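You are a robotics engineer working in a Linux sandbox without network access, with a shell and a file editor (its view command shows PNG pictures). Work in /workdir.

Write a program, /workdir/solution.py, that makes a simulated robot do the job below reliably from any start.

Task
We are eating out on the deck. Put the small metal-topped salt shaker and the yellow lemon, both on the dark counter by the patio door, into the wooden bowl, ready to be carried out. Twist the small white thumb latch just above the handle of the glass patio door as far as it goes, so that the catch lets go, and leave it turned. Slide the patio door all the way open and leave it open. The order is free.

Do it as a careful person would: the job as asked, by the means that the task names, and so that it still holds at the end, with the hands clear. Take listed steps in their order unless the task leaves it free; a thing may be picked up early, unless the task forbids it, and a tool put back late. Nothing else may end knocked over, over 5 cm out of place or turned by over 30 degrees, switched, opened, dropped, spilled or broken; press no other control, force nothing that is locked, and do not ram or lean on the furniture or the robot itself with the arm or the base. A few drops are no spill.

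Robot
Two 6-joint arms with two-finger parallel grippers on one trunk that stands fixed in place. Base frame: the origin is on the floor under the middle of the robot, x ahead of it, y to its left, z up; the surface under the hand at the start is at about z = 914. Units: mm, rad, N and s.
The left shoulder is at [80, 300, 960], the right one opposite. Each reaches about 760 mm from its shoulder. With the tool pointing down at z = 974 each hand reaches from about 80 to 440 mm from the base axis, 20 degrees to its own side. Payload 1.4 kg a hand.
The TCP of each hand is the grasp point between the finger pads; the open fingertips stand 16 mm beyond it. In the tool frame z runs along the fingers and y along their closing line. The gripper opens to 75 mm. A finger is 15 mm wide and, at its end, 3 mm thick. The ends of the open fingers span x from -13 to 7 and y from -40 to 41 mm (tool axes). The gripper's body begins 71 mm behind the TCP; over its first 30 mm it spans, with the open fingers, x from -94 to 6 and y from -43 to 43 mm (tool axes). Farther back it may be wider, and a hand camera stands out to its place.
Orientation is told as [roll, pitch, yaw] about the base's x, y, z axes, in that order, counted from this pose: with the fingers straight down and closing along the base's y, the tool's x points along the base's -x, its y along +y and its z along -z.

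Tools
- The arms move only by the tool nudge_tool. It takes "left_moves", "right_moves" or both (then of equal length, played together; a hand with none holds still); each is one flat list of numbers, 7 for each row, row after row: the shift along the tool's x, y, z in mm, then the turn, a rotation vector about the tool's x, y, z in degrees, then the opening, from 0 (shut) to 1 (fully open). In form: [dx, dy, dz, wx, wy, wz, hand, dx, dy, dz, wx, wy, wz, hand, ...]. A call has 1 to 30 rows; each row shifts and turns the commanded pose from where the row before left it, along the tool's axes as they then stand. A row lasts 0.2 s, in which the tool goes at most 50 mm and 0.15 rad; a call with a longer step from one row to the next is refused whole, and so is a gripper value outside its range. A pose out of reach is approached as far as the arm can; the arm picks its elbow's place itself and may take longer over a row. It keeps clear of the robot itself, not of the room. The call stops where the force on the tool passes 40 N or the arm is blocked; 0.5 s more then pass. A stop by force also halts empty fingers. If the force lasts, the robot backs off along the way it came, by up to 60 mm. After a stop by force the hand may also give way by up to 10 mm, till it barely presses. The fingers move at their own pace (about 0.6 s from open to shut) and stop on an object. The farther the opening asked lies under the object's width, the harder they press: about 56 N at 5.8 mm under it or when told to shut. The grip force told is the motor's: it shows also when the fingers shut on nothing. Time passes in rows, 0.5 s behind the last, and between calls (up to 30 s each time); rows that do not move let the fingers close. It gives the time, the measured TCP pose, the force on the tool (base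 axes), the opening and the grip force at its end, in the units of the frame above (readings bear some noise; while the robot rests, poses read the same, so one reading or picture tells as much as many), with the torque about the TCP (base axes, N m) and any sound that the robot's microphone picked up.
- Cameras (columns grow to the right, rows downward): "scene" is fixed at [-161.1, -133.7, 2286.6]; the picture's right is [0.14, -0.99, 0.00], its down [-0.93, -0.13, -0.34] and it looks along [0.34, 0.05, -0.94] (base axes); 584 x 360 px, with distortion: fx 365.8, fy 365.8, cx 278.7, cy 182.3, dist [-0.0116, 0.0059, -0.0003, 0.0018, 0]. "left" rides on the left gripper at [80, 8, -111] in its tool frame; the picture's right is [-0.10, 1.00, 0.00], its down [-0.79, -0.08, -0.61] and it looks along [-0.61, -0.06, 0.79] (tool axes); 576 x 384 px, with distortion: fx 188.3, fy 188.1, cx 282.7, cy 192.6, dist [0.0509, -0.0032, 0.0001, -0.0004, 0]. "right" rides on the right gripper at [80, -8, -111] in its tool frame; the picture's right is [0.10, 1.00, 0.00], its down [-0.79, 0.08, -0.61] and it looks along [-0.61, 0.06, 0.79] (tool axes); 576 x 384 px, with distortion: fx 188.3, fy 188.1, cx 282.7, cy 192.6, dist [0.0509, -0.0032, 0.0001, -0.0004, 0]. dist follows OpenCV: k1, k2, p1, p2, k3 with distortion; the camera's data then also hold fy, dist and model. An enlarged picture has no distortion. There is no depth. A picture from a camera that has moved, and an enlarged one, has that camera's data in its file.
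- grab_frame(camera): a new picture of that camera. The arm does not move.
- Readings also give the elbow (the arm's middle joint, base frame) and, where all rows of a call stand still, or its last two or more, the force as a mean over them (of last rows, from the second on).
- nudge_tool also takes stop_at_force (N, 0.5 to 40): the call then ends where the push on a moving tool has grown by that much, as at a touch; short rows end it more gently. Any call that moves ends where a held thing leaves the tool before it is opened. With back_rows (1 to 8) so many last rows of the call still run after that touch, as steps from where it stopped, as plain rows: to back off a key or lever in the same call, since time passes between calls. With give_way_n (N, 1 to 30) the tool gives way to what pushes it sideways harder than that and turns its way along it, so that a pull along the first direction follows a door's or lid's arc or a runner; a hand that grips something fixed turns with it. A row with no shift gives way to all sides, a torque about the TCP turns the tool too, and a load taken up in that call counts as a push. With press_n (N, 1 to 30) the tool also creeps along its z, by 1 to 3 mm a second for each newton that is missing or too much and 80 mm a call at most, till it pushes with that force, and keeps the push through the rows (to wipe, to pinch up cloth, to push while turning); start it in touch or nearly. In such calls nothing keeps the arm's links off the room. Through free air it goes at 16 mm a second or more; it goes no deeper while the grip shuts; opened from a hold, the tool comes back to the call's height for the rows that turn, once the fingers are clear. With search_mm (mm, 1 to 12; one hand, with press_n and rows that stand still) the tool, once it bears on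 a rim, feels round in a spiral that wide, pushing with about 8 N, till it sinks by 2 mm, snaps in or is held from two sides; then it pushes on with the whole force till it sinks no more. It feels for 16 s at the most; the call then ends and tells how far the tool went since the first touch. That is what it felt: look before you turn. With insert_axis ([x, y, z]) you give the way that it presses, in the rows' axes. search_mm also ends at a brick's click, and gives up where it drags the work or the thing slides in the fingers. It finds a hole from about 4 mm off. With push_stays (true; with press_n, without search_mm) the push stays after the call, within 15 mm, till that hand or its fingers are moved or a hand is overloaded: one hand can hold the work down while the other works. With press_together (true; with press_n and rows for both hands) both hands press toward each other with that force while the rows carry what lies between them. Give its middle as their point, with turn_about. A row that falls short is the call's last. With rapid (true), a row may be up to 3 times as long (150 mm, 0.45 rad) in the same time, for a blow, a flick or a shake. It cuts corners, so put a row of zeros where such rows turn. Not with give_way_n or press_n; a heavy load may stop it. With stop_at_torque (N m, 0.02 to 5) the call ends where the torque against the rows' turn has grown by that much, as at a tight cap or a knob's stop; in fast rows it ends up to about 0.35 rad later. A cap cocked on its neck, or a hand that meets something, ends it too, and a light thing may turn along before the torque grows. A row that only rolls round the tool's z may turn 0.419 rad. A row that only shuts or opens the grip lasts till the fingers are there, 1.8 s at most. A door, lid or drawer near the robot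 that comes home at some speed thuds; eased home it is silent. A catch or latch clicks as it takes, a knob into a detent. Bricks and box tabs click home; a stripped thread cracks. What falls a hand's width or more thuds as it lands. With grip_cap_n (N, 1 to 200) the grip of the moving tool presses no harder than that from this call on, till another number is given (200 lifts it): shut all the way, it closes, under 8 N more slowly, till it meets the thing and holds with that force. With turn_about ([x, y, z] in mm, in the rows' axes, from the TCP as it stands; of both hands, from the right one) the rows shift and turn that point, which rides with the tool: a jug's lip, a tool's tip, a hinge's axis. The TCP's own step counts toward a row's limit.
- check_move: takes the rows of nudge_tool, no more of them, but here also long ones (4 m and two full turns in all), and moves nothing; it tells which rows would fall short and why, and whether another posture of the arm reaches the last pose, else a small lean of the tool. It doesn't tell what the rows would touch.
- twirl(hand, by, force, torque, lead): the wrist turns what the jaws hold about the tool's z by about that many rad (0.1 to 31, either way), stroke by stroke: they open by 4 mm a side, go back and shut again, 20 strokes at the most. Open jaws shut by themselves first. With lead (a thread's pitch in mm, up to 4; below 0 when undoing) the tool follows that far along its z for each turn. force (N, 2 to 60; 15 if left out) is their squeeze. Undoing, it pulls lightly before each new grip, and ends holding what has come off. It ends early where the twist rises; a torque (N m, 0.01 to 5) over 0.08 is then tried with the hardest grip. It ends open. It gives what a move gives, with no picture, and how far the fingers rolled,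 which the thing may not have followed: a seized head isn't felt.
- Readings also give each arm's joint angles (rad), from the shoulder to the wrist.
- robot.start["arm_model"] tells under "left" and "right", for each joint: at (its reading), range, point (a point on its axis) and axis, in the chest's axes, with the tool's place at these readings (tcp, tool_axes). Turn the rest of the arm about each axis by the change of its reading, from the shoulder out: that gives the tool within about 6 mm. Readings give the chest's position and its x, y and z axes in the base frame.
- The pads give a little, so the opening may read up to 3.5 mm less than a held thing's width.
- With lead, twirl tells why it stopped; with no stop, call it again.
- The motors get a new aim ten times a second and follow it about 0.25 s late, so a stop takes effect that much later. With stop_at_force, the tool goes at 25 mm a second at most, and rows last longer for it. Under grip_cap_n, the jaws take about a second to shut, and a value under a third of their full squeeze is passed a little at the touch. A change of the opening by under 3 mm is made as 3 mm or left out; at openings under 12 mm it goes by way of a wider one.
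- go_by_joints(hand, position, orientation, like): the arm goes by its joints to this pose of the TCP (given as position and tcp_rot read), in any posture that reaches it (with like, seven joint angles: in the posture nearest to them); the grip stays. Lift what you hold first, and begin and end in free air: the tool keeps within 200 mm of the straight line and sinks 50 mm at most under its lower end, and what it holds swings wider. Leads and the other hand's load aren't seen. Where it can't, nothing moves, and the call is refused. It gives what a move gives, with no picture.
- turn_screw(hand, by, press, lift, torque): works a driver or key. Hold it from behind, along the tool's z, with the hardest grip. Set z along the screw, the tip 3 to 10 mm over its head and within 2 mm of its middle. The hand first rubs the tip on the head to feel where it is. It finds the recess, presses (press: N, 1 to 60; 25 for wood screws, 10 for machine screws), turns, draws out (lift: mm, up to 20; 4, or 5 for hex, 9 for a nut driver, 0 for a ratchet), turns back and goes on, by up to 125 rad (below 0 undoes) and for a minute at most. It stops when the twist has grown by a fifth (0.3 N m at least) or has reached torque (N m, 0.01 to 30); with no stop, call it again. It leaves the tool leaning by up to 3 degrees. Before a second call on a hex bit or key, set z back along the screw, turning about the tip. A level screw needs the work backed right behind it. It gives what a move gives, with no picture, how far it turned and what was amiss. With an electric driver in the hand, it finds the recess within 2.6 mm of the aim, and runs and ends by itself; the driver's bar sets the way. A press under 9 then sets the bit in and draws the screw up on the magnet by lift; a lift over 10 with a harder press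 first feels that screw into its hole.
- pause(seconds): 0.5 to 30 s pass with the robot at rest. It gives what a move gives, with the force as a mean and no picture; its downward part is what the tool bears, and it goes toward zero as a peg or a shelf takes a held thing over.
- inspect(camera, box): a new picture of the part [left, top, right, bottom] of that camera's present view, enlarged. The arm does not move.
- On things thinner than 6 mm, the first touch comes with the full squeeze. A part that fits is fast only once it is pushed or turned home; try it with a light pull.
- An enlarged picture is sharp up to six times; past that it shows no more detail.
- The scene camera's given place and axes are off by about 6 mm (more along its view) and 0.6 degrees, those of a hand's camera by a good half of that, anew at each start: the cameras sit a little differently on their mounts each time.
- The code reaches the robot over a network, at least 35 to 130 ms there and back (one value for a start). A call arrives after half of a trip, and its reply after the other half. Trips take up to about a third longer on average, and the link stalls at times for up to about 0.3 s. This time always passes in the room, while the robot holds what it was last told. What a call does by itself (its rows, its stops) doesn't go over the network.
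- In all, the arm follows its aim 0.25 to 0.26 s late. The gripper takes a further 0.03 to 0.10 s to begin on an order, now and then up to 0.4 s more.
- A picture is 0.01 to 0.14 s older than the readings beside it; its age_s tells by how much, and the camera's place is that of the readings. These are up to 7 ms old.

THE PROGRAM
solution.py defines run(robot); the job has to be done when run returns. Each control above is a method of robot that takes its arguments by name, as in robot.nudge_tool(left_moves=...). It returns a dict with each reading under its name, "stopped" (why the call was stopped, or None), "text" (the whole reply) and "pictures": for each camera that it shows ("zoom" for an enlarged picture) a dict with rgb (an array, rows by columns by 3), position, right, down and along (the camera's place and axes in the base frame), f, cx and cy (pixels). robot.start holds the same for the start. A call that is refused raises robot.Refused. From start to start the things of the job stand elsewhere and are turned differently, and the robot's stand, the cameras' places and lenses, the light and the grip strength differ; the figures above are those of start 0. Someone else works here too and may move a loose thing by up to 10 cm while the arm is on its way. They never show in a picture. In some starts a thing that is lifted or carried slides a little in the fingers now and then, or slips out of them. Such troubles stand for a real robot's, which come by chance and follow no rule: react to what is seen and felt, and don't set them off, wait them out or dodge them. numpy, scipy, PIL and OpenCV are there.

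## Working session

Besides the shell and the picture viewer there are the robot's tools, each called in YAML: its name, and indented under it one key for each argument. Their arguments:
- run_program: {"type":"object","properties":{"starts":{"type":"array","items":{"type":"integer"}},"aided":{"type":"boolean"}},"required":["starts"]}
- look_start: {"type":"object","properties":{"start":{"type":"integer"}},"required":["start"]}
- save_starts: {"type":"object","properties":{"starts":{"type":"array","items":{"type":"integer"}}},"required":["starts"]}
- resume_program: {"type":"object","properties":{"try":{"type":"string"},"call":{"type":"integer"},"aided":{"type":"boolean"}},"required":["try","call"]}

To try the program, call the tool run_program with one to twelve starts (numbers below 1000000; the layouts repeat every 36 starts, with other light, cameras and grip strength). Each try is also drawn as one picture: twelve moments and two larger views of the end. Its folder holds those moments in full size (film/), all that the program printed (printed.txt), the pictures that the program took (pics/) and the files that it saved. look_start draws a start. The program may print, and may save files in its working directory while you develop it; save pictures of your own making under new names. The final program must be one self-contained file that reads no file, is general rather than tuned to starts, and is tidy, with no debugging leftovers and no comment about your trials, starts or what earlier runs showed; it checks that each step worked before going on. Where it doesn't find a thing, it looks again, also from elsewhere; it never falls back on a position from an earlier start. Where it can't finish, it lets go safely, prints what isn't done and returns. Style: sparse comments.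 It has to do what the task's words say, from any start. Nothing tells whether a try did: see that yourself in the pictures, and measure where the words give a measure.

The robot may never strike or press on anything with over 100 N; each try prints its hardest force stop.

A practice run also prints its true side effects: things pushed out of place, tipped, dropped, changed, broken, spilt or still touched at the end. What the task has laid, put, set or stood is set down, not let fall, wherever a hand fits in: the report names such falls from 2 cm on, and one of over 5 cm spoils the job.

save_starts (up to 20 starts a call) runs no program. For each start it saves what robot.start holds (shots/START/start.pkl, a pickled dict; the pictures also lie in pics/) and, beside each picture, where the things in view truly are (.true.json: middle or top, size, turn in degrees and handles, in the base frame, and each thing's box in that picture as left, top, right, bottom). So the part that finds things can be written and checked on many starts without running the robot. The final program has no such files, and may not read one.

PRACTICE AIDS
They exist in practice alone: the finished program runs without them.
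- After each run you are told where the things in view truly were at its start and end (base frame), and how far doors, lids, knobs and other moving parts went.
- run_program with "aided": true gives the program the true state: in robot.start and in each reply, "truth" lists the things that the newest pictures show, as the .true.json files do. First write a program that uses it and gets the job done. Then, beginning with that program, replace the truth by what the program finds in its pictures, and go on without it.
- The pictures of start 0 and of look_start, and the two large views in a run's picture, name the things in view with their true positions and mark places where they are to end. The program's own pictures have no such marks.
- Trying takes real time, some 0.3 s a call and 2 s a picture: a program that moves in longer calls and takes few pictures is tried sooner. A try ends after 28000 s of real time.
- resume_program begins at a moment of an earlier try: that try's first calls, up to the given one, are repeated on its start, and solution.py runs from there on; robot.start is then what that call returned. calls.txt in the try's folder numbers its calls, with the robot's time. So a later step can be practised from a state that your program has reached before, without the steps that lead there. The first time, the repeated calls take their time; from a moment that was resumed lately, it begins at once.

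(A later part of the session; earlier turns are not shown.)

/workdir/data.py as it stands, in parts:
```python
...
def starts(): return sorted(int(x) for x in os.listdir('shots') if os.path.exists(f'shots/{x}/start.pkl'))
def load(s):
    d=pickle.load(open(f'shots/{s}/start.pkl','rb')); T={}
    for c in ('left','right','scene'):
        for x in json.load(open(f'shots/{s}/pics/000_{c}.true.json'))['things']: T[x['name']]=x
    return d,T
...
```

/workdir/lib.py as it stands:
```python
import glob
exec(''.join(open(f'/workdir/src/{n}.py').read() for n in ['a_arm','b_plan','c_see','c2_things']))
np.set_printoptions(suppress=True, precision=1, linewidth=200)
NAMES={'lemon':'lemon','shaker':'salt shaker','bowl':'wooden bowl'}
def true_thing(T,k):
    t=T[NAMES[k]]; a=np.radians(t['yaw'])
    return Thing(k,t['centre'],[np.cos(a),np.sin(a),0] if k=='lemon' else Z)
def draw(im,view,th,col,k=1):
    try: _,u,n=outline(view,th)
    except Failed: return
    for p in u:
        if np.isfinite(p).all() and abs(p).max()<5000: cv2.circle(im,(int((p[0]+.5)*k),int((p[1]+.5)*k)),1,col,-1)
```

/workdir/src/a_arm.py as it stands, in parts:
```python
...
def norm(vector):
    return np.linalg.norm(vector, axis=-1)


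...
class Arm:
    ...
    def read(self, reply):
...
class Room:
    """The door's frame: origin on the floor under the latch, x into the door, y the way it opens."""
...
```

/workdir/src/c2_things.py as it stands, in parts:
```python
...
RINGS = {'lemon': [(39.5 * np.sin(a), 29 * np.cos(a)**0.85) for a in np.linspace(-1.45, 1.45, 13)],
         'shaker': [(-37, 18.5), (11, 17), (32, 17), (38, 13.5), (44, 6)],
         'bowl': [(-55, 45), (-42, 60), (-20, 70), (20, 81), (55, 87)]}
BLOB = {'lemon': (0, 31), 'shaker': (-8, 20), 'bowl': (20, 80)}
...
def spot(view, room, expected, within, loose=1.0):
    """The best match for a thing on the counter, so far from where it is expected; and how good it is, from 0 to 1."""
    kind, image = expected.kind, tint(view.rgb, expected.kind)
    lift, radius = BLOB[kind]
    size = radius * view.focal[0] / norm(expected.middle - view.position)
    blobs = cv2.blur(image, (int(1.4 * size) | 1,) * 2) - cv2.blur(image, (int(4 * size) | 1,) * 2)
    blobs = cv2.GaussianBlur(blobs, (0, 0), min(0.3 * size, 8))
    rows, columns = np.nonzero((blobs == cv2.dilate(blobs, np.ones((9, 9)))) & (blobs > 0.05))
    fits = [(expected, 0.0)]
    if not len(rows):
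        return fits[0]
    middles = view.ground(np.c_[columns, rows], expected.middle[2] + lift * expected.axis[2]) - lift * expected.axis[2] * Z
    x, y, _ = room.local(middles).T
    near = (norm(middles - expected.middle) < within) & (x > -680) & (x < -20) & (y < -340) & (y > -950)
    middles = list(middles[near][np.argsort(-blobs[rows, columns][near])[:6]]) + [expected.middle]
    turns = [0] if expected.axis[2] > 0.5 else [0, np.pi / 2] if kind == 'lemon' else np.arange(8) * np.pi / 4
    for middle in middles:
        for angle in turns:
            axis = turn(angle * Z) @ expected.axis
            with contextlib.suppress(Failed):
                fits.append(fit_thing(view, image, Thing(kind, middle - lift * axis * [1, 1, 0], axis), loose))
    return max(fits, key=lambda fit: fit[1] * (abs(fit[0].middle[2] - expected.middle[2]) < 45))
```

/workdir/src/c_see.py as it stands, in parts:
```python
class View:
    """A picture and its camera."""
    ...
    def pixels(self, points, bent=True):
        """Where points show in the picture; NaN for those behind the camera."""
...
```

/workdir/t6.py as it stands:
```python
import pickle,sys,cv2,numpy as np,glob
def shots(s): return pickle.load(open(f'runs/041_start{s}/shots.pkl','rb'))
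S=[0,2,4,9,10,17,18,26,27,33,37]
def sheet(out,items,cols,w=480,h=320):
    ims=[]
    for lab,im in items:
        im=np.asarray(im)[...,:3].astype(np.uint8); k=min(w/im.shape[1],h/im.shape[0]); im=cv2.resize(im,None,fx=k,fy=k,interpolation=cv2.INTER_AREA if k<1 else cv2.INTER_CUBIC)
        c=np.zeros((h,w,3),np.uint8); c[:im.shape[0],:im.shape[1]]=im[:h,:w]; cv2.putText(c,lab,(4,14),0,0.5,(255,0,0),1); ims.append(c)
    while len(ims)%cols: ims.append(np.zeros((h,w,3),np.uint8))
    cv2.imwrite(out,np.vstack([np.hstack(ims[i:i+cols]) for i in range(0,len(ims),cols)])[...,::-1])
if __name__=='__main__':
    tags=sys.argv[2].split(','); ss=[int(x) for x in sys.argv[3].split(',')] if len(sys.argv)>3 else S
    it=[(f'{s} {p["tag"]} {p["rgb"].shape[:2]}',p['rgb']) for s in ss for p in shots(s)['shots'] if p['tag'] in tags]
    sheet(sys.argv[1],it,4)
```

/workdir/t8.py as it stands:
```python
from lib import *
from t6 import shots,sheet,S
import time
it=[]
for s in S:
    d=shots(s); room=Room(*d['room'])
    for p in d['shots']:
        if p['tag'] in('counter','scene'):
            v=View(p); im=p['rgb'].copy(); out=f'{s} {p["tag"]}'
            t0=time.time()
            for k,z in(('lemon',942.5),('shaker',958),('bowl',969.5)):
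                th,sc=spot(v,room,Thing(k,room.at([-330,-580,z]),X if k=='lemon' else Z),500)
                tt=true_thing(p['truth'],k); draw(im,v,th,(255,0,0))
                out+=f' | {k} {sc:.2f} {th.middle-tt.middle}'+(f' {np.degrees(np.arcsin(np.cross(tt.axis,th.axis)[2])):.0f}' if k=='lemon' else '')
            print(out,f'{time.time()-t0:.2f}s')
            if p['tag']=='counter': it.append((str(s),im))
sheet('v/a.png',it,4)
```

View /workdir/v/a.png

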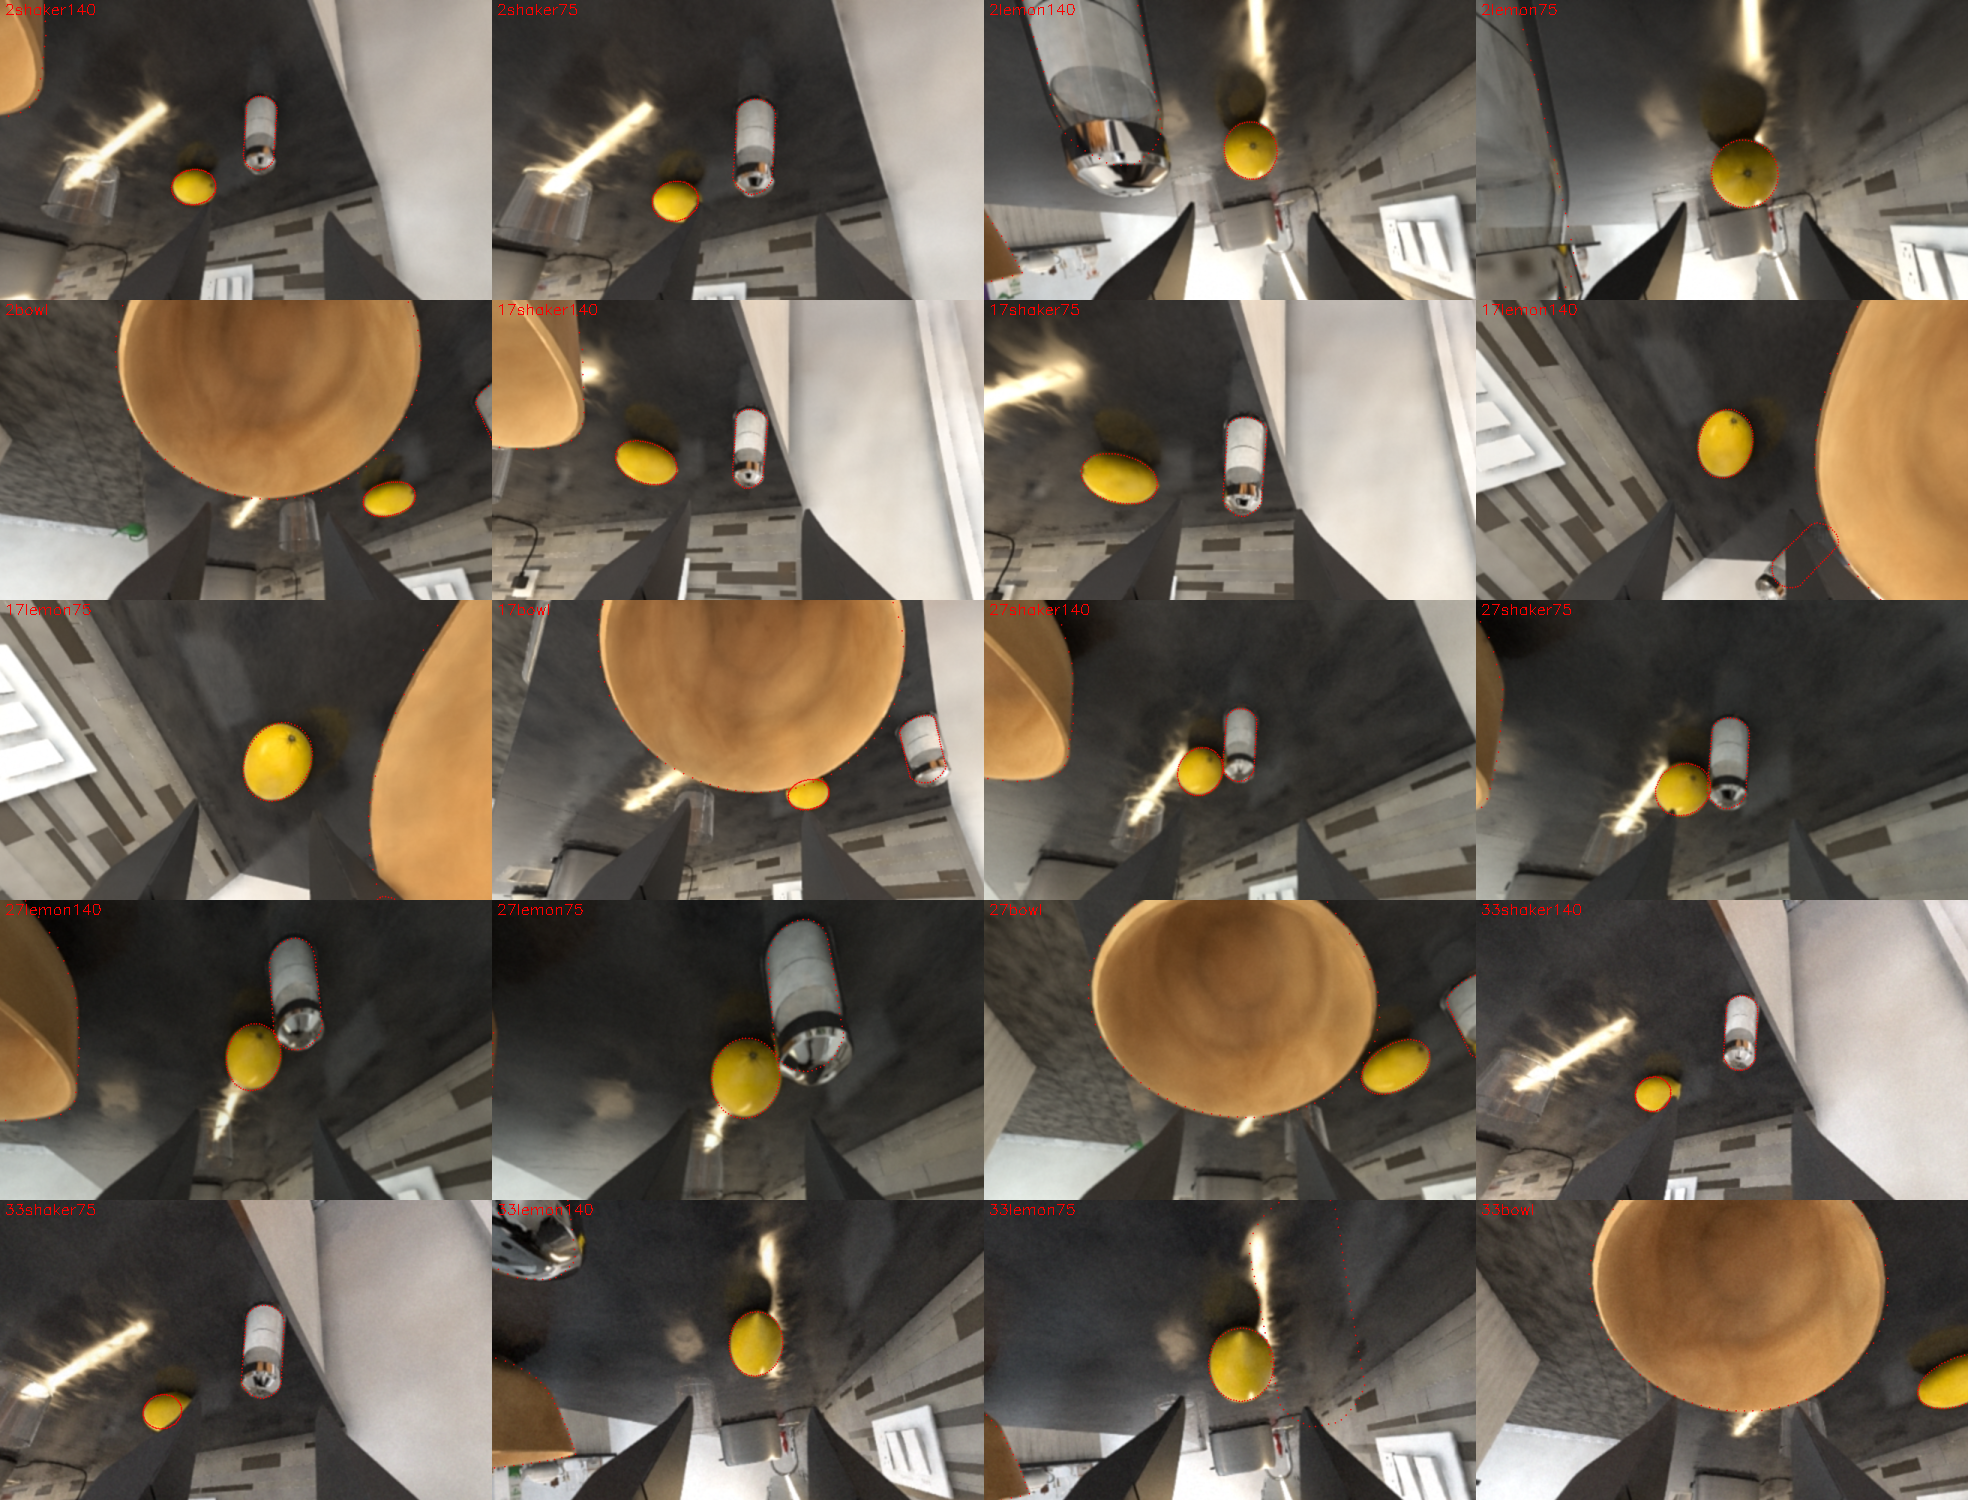

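```bash
cd /workdir; python3 - <<'E'
s=open('src/c2_things.py').read()
s=s.replace("""    blobs = cv2.blur(image""","""    if kind == 'shaker':
        image = cv2.morphologyEx(image, cv2.MORPH_CLOSE, cv2.getStructuringElement(cv2.MORPH_ELLIPSE, (int(0.6 * size) | 1,) * 2))
    blobs = cv2.blur(image""")
s=s.replace("[(-37, 18.5), (11, 17), (32, 17), (38, 13.5), (44, 6)]","[(-37, 18.2), (11, 16.8), (32, 16.8), (38, 13.5), (44, 6)]").replace("(20, 81), (55, 87)]","(20, 82), (55, 88.3)]")
open('src/c2_things.py','w').write(s)
E
cat > t10.py <<'E'
from lib import *
from t6 import shots,sheet,S
it=[]
for s in S:
    d=shots(s); room=Room(*d['room']); out=f'{s:2d}'
    for p in d['shots']:
        if p['tag'] in('shaker140','shaker75','shaker140z','shaker75z'):
            v=View(p); k='shaker'; tt=true_thing(p['truth'],k)
            th,sc=spot(v,room,tt,130,loose=40); K=2 if p['tag'][-1]=='z' else 5
            out+=f' | {sc:.2f} {str(np.round(th.middle-tt.middle).astype(int)):15s} {norm(th.middle-v.position)/norm(tt.middle-v.position):.2f}'
            im=cv2.resize(p['rgb'],None,fx=K,fy=K,interpolation=cv2.INTER_CUBIC); draw(im,v,th,(255,0,0),K); u=(v.pixels(th.middle)*K).astype(int)
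            if '75' in p['tag']: it.append((f'{s}{p["tag"]}',im[max(u[1]-240,0):u[1]+240,u[0]-120:u[0]+120]))
    print(out)
sheet('v/a.png',it,8,240,480)
E
python3 t10.py; python3 t8.py | grep counter
```

```text
 0 | 0.75 [ 0  0 -1]      1.00 | 0.72 [  5  -4 -10]   1.04 | 0.70 [ 3  0 -3]      1.02 | 0.74 [ 3  0 -3]      1.02
 2 | 0.80 [ 0 -3  2]      1.00 | 0.72 [-1 -3  2]      1.00 | 0.77 [ 0 -2 -1]      1.01 | 0.73 [-1  0  2]      0.99
 4 | 0.85 [-5 13  1]      0.97 | 0.76 [-4 14  2]      0.97 | 0.81 [-1 12  0]      0.97 | 0.80 [-2 13  2]      0.96
 9 | 0.83 [  3 -30  17]   1.02 | 0.80 [  3 -30  17]   1.02 | 0.80 [ -1 -25  16]   1.02 | 0.79 [  0 -24  16]   1.02
10 | 0.85 [ 1 -5  1]      1.01 | 0.81 [ 0 -4  4]      1.00 | 0.79 [-1 -4  2]      1.00 | 0.82 [-2 -4  3]      0.99
17 | 0.81 [ 9 -2 14]      0.99 | 0.77 [ 8 -1 15]      0.99 | 0.73 [ 5  0 13]      0.99 | 0.75 [ 5  0 13]      0.99
18 | 0.81 [ 5 -8  4]      1.01 | 0.77 [ 4 -6  7]      1.00 | 0.82 [ 4 -7  5]      1.01 | 0.66 [ 2 -4  8]      0.99
26 | 0.81 [  1 -11   4]   1.01 | 0.70 [  2 -12   2]   1.02 | 0.77 [  0 -10   4]   1.01 | 0.74 [  1 -10   3]   1.02
27 | 0.75 [  0 -12   9]   1.00 | 0.70 [ -1 -10  12]   0.99 | 0.72 [ -2 -11   9]   1.00 | 0.78 [ -2 -10  11]   0.99
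33 | 0.87 [4 0 4]         1.00 | 0.86 [4 0 4]         1.00 | 0.84 [ 2 -1  4]      1.00 | 0.84 [2 0 4]         1.00
37 | 0.77 [-10 -10   1]   1.00 | 0.68 [-11  -8   5]   0.98 | 0.73 [-11  -9   1]   0.99 | 0.68 [-12  -7   5]   0.97
0 counter | lemon 0.99 [-1.3  4.6  0.5] -4 | shaker 0.88 [-3.8  3.7 -0.1] | bowl 1.00 [-0.2  4.7  0.6] 0.14s
2 counter | lemon 1.00 [-0.3  3.1  0.3] -7 | shaker 0.85 [ 0.1 -1.  -0.1] | bowl 1.00 [2.  0.  1.1] 0.13s
4 counter | lemon 0.99 [-1.9 -2.1  0.6] -3 | shaker 0.95 [-3.6 -1.6 -0.1] | bowl 1.00 [-3.7  0.   1.5] 0.13s
9 counter | lemon 0.98 [1.1 5.2 0.7] -5 | shaker 0.90 [-2.   3.9 -0. ] | bowl 1.00 [0.3 3.5 1.2] 0.15s
10 counter | lemon 1.00 [-6.2 -3.4  0.5] 6 | shaker 0.86 [-6.5 -5.   0. ] | bowl 1.00 [-5.8 -6.   1.8] 0.11s
17 counter | lemon 0.99 [16.4 -7.2  0.7] -4 | shaker 0.93 [16.  -2.3 -0.1] | bowl 0.84 [13.5 -4.9  1.3] 0.15s
18 counter | lemon 1.00 [1.2 0.7 0.4] -4 | shaker 0.82 [ 3.2  2.3 -0. ] | bowl 1.00 [1.5 2.2 1.7] 0.11s
26 counter | lemon 0.99 [ -9.7 -14.3   0.7] -1 | shaker 0.86 [ -7.7 -13.   -0. ] | bowl 1.00 [ -7.7 -10.6   1.6] 0.14s
27 counter | lemon 0.90 [-17.2  43.2   0.3] -3 | shaker 0.89 [-16.5  37.4  -0. ] | bowl 1.00 [-11.7  35.1   0.3] 0.14s
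33 counter | lemon 1.00 [11.  -8.8  0.4] -11 | shaker 0.42 [ 8.  -5.3 -0. ] | bowl 0.97 [ 7.7 -6.3  1.4] 0.10s
37 counter | lemon 1.00 [ -7.9 -54.1   0.4] 7 | shaker 0.66 [ -6.4 -49.5  -0. ] | bowl 0.28 [-16.8 -61.2  -0.1] 0.14s
```

View /workdir/v/a.png

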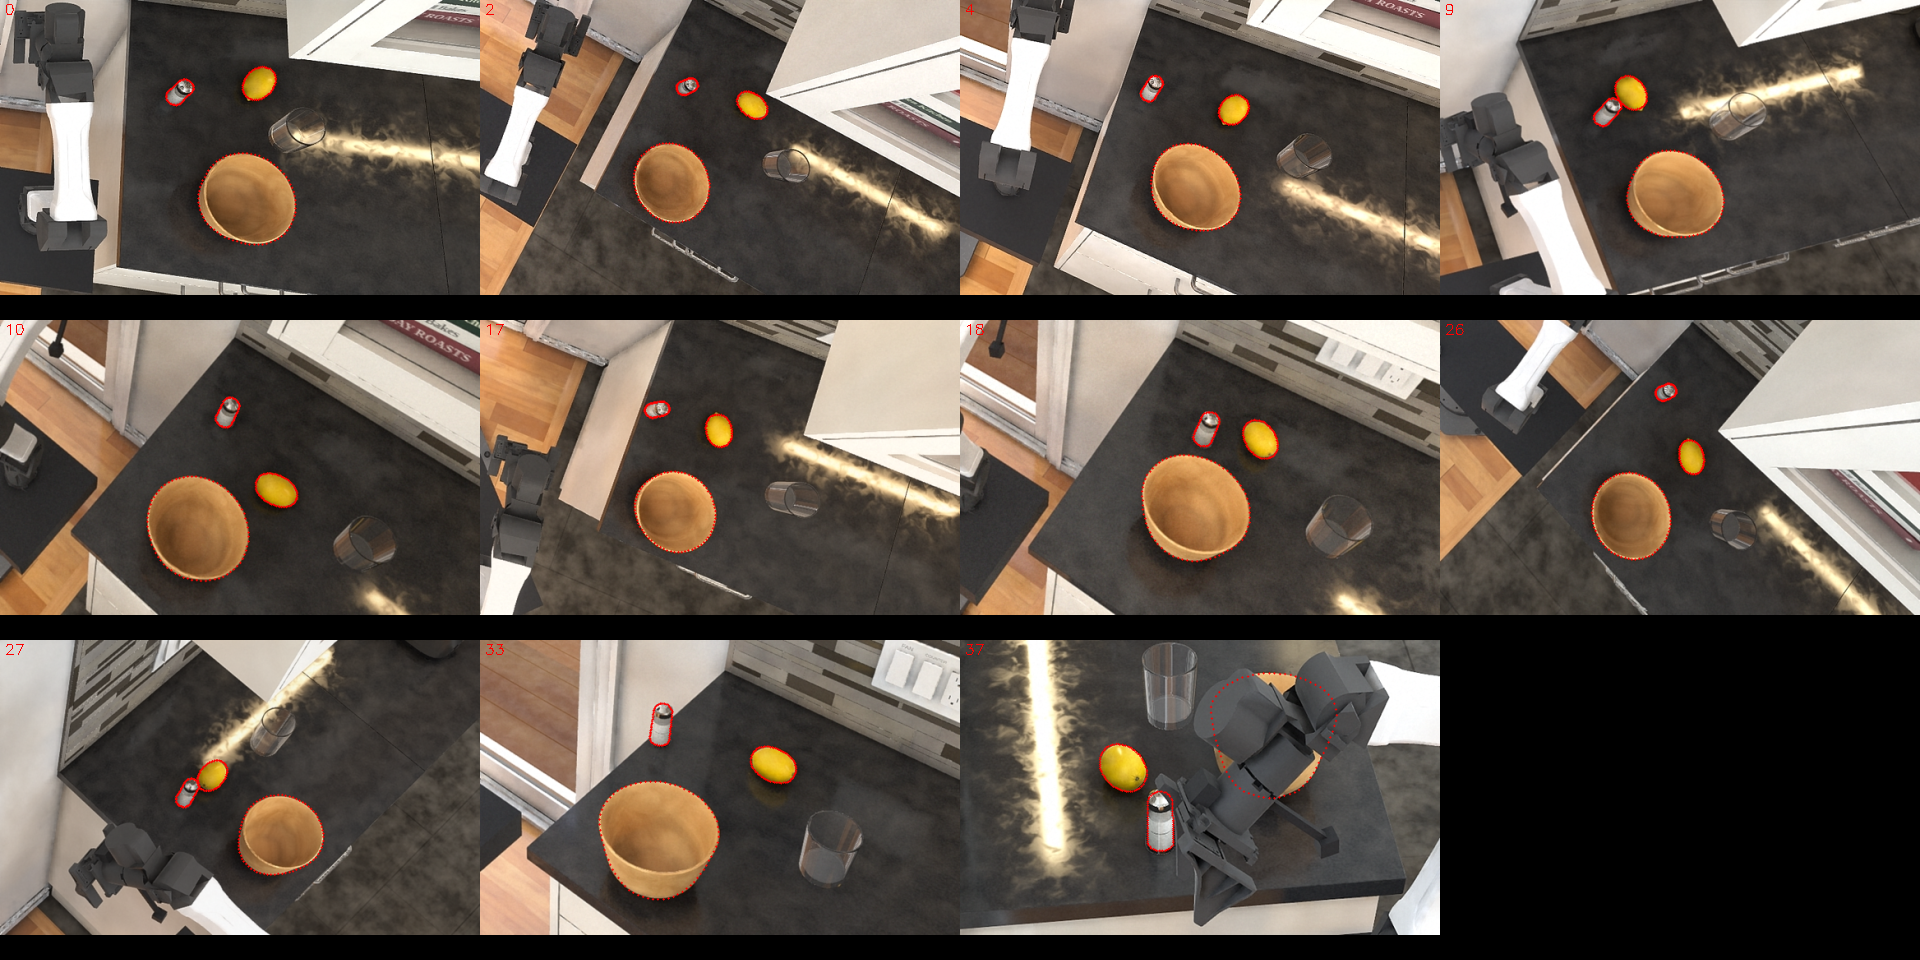

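```bash
cd /workdir
cat t2.py; cat > t11.py <<'E'
from lib import *
import data
seen=set()
for s in data.starts():
    if s%36 in seen: continue
    seen.add(s%36)
    d,T=data.load(s); out=f'{s:3d}'
    for k in NAMES:
        if NAMES[k] not in T: out+=' | missing'; continue
        t=true_thing(T,k); o=t.middle[:2]-[60,-300]; az=np.degrees(np.arctan2(o[1],o[0]))
        out+=f' | {k} r{norm(o):.0f} az{az:.0f}'+(f' rel{(T["lemon"]["yaw"]-az+90)%180-90:.0f}' if k=='lemon' else '')
    if 'tumbler' in T: o=np.array(T['tumbler']['centre'][:2])-[60,-300]; out+=f' | tumbler r{norm(o):.0f} az{np.degrees(np.arctan2(o[1],o[0])):.0f}'
    print(out,np.array(d['right_position']).round(),np.array(d['left_position']).round())
E
python3 t11.py
```

```text
import time
exec(open('src/a_arm.py').read()+open('src/b_plan.py').read())
import data
class Rb: pass
def setup(s):
    d,T=data.load(s); rb=Rb(); rb.start=d; arm=Arm(rb,'right'); Rm,o=data.room(T); room=Room(o[0],o[1],np.degrees(np.arctan2(Rm[1,0],Rm[0,0])))
    a=np.radians(T['lemon']['yaw'])
    return arm,room,dict(lemon=Thing('lemon',T['lemon']['centre'],[np.cos(a),np.sin(a),0]),shaker=Thing('shaker',T['salt shaker']['centre']),bowl=Thing('bowl',T['wooden bowl']['centre']))
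def desc(arm,room,t,others,p,R,cost):
    b=hand_balls(arm,75); z=R[:,2]
    return f"c{cost:5.1f} skew{np.degrees(np.arcsin(abs(R[:,1]@t.axis))):3.0f} slope{np.degrees(np.arcsin(R[2,1])):4.0f} tilt{np.degrees(np.arccos(-z[2])):3.0f} lean{np.degrees(np.arctan2(R[2,0],-R[2,2])):4.0f} back{norm(p-hold_point(t)):2.0f} floor{room_gap(room,b,p,R)[0]:3.0f} crowd{room_gap(room,b,p,R)[1]:4.0f} gap{gap(others,b,p,R):3.0f} q{arm.ik(p,R)[2:].round(1)}"
if __name__=='__main__':
  for s in data.starts()[:30]:
    if s in (36,37,38): continue
    arm,room,th=setup(s); t0=time.time(); out=f'{s:3d}'
    for n in ('lemon','shaker'):
        o=[v for k,v in th.items() if k!=n]
        out+=' | '+desc(arm,room,th[n],o,*plan_grasp(arm,room,th[n],o))[:200 if n=='lemon' else 45]
    print(out, '%.1fs'%(time.time()-t0))
  0 | lemon r570 az-53 rel25 | shaker r408 az-43 | bowl r397 az-80 | tumbler r571 az-65 [ 160. -541.  984.] [397. 299. 885.]
  1 | lemon r527 az-51 rel-13 | shaker r401 az-43 | bowl r411 az-72 | tumbler r604 az-66 [ 171. -537.  985.] [398. 300. 886.]
  2 | lemon r636 az-49 rel-46 | shaker r482 az-40 | bowl r378 az-70 [ 397. -300.  885.] [394. 299. 892.]
  3 | lemon r638 az-48 rel-66 | shaker r492 az-35 | bowl r421 az-70 | tumbler r664 az-65 [ 167. -539.  985.] [399. 300. 886.]
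  4 | lemon r559 az-51 rel33 | shaker r402 az-37 | bowl r385 az-74 [ 397. -302.  884.] [397. 297. 885.]
  5 | lemon r591 az-48 rel-44 | shaker r488 az-37 | bowl r436 az-63 | tumbler r656 az-64 [ 174. -536.  984.] [398. 298. 885.]
  8 | lemon r536 az-52 rel-41 | shaker r385 az-34 | bowl r401 az-73 | tumbler r667 az-64 [ 175. -535.  984.] [394. 298. 892.]
  9 | lemon r559 az-47 rel61 | shaker r481 az-44 | bowl r387 az-71 [ 398. -301.  884.] [397. 297. 885.]
 10 | lemon r526 az-56 rel-13 | shaker r459 az-37 | bowl r372 az-74 [ 398. -302.  885.] [399. 299. 886.]
 11 | lemon r599 az-48 rel-43 | shaker r394 az-33 | bowl r468 az-63 | tumbler r670 az-64 [ 176. -534.  990.] [395. 298. 888.]
 12 | lemon r571 az-45 rel80 | shaker r425 az-27 | bowl r399 az-65 [ 397. -300.  884.] [398. 299. 885.]
 13 | lemon r554 az-49 rel31 | shaker r475 az-32 | bowl r387 az-68 [ 398. -301.  885.] [399. 301. 886.]
 14 | lemon r561 az-48 rel80 | shaker r470 az-35 | bowl r432 az-66 | tumbler r661 az-59 [ 170. -537.  984.] [398. 299. 886.]
 17 | lemon r670 az8 rel58 | shaker r577 az20 | bowl r455 az-2 [ 301. -246.  884.] [398. 303. 885.]
 18 | lemon r594 az-47 rel89 | shaker r490 az-44 | bowl r415 az-68 | tumbler r670 az-64 [ 170. -537.  984.] [398. 300. 885.]
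 19 | lemon r616 az-46 rel-51 | shaker r525 az-41 | bowl r426 az-65 [ 167. -539.  984.] [397. 300. 885.]
 21 | lemon r609 az-54 rel19 | shaker r483 az-52 | bowl r424 az-69 [ 160. -541.  984.] [397. 298. 886.]
 22 | lemon r625 az-50 rel-74 | shaker r517 az-32 | bowl r370 az-58 | tumbler r733 az-62 [ 104. -640.  986.] [396. 300. 888.]
 24 | lemon r583 az-48 rel30 | shaker r475 az-36 | bowl r408 az-64 | tumbler r603 az-66 [ 104. -551.  988.] [398. 298. 885.]
 25 | lemon r583 az-51 rel76 | shaker r491 az-41 | bowl r381 az-66 [ 394. -301.  884.] [397. 300. 886.]
 26 | lemon r436 az-63 rel-70 | shaker r361 az-42 | bowl r355 az-92 | tumbler r567 az-76 [ 158. -537.  981.] [397. 300. 885.]
 27 | lemon r530 az-54 rel-27 | shaker r465 az-46 | bowl r390 az-75 [ 398. -298.  884.] [398. 302. 886.]
 28 | lemon r560 az-59 rel27 | shaker r476 az-50 | bowl r406 az-84 | tumbler r676 az-69 [ 160. -541.  985.] [400. 300. 894.]
 29 | lemon r546 az-42 rel-51 | shaker r431 az-22 | bowl r388 az-53 | tumbler r596 az-57 [ 132. -545.  988.] [397. 300. 885.]
 30 | lemon r606 az-55 rel-4 | shaker r476 az-45 | bowl r403 az-82 | tumbler r697 az-70 [ 160. -541.  984.] [397. 301. 885.]
 31 | lemon r549 az-55 rel88 | shaker r510 az-45 | bowl r409 az-81 | tumbler r641 az-69 [ 160. -541.  984.] [398. 300. 886.]
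 33 | lemon r610 az-46 rel-52 | shaker r440 az-34 | bowl r420 az-74 | tumbler r668 az-64 [ 169. -538.  984.] [397. 300. 886.]
 35 | lemon r562 az-52 rel3 | shaker r456 az-47 | bowl r376 az-73 [ 398. -297.  884.] [397. 300. 885.]
 52 | lemon r583 az-47 rel55 | shaker r529 az-40 | bowl r408 az-65 [ 101. -546.  986.] [399. 299. 885.]
```

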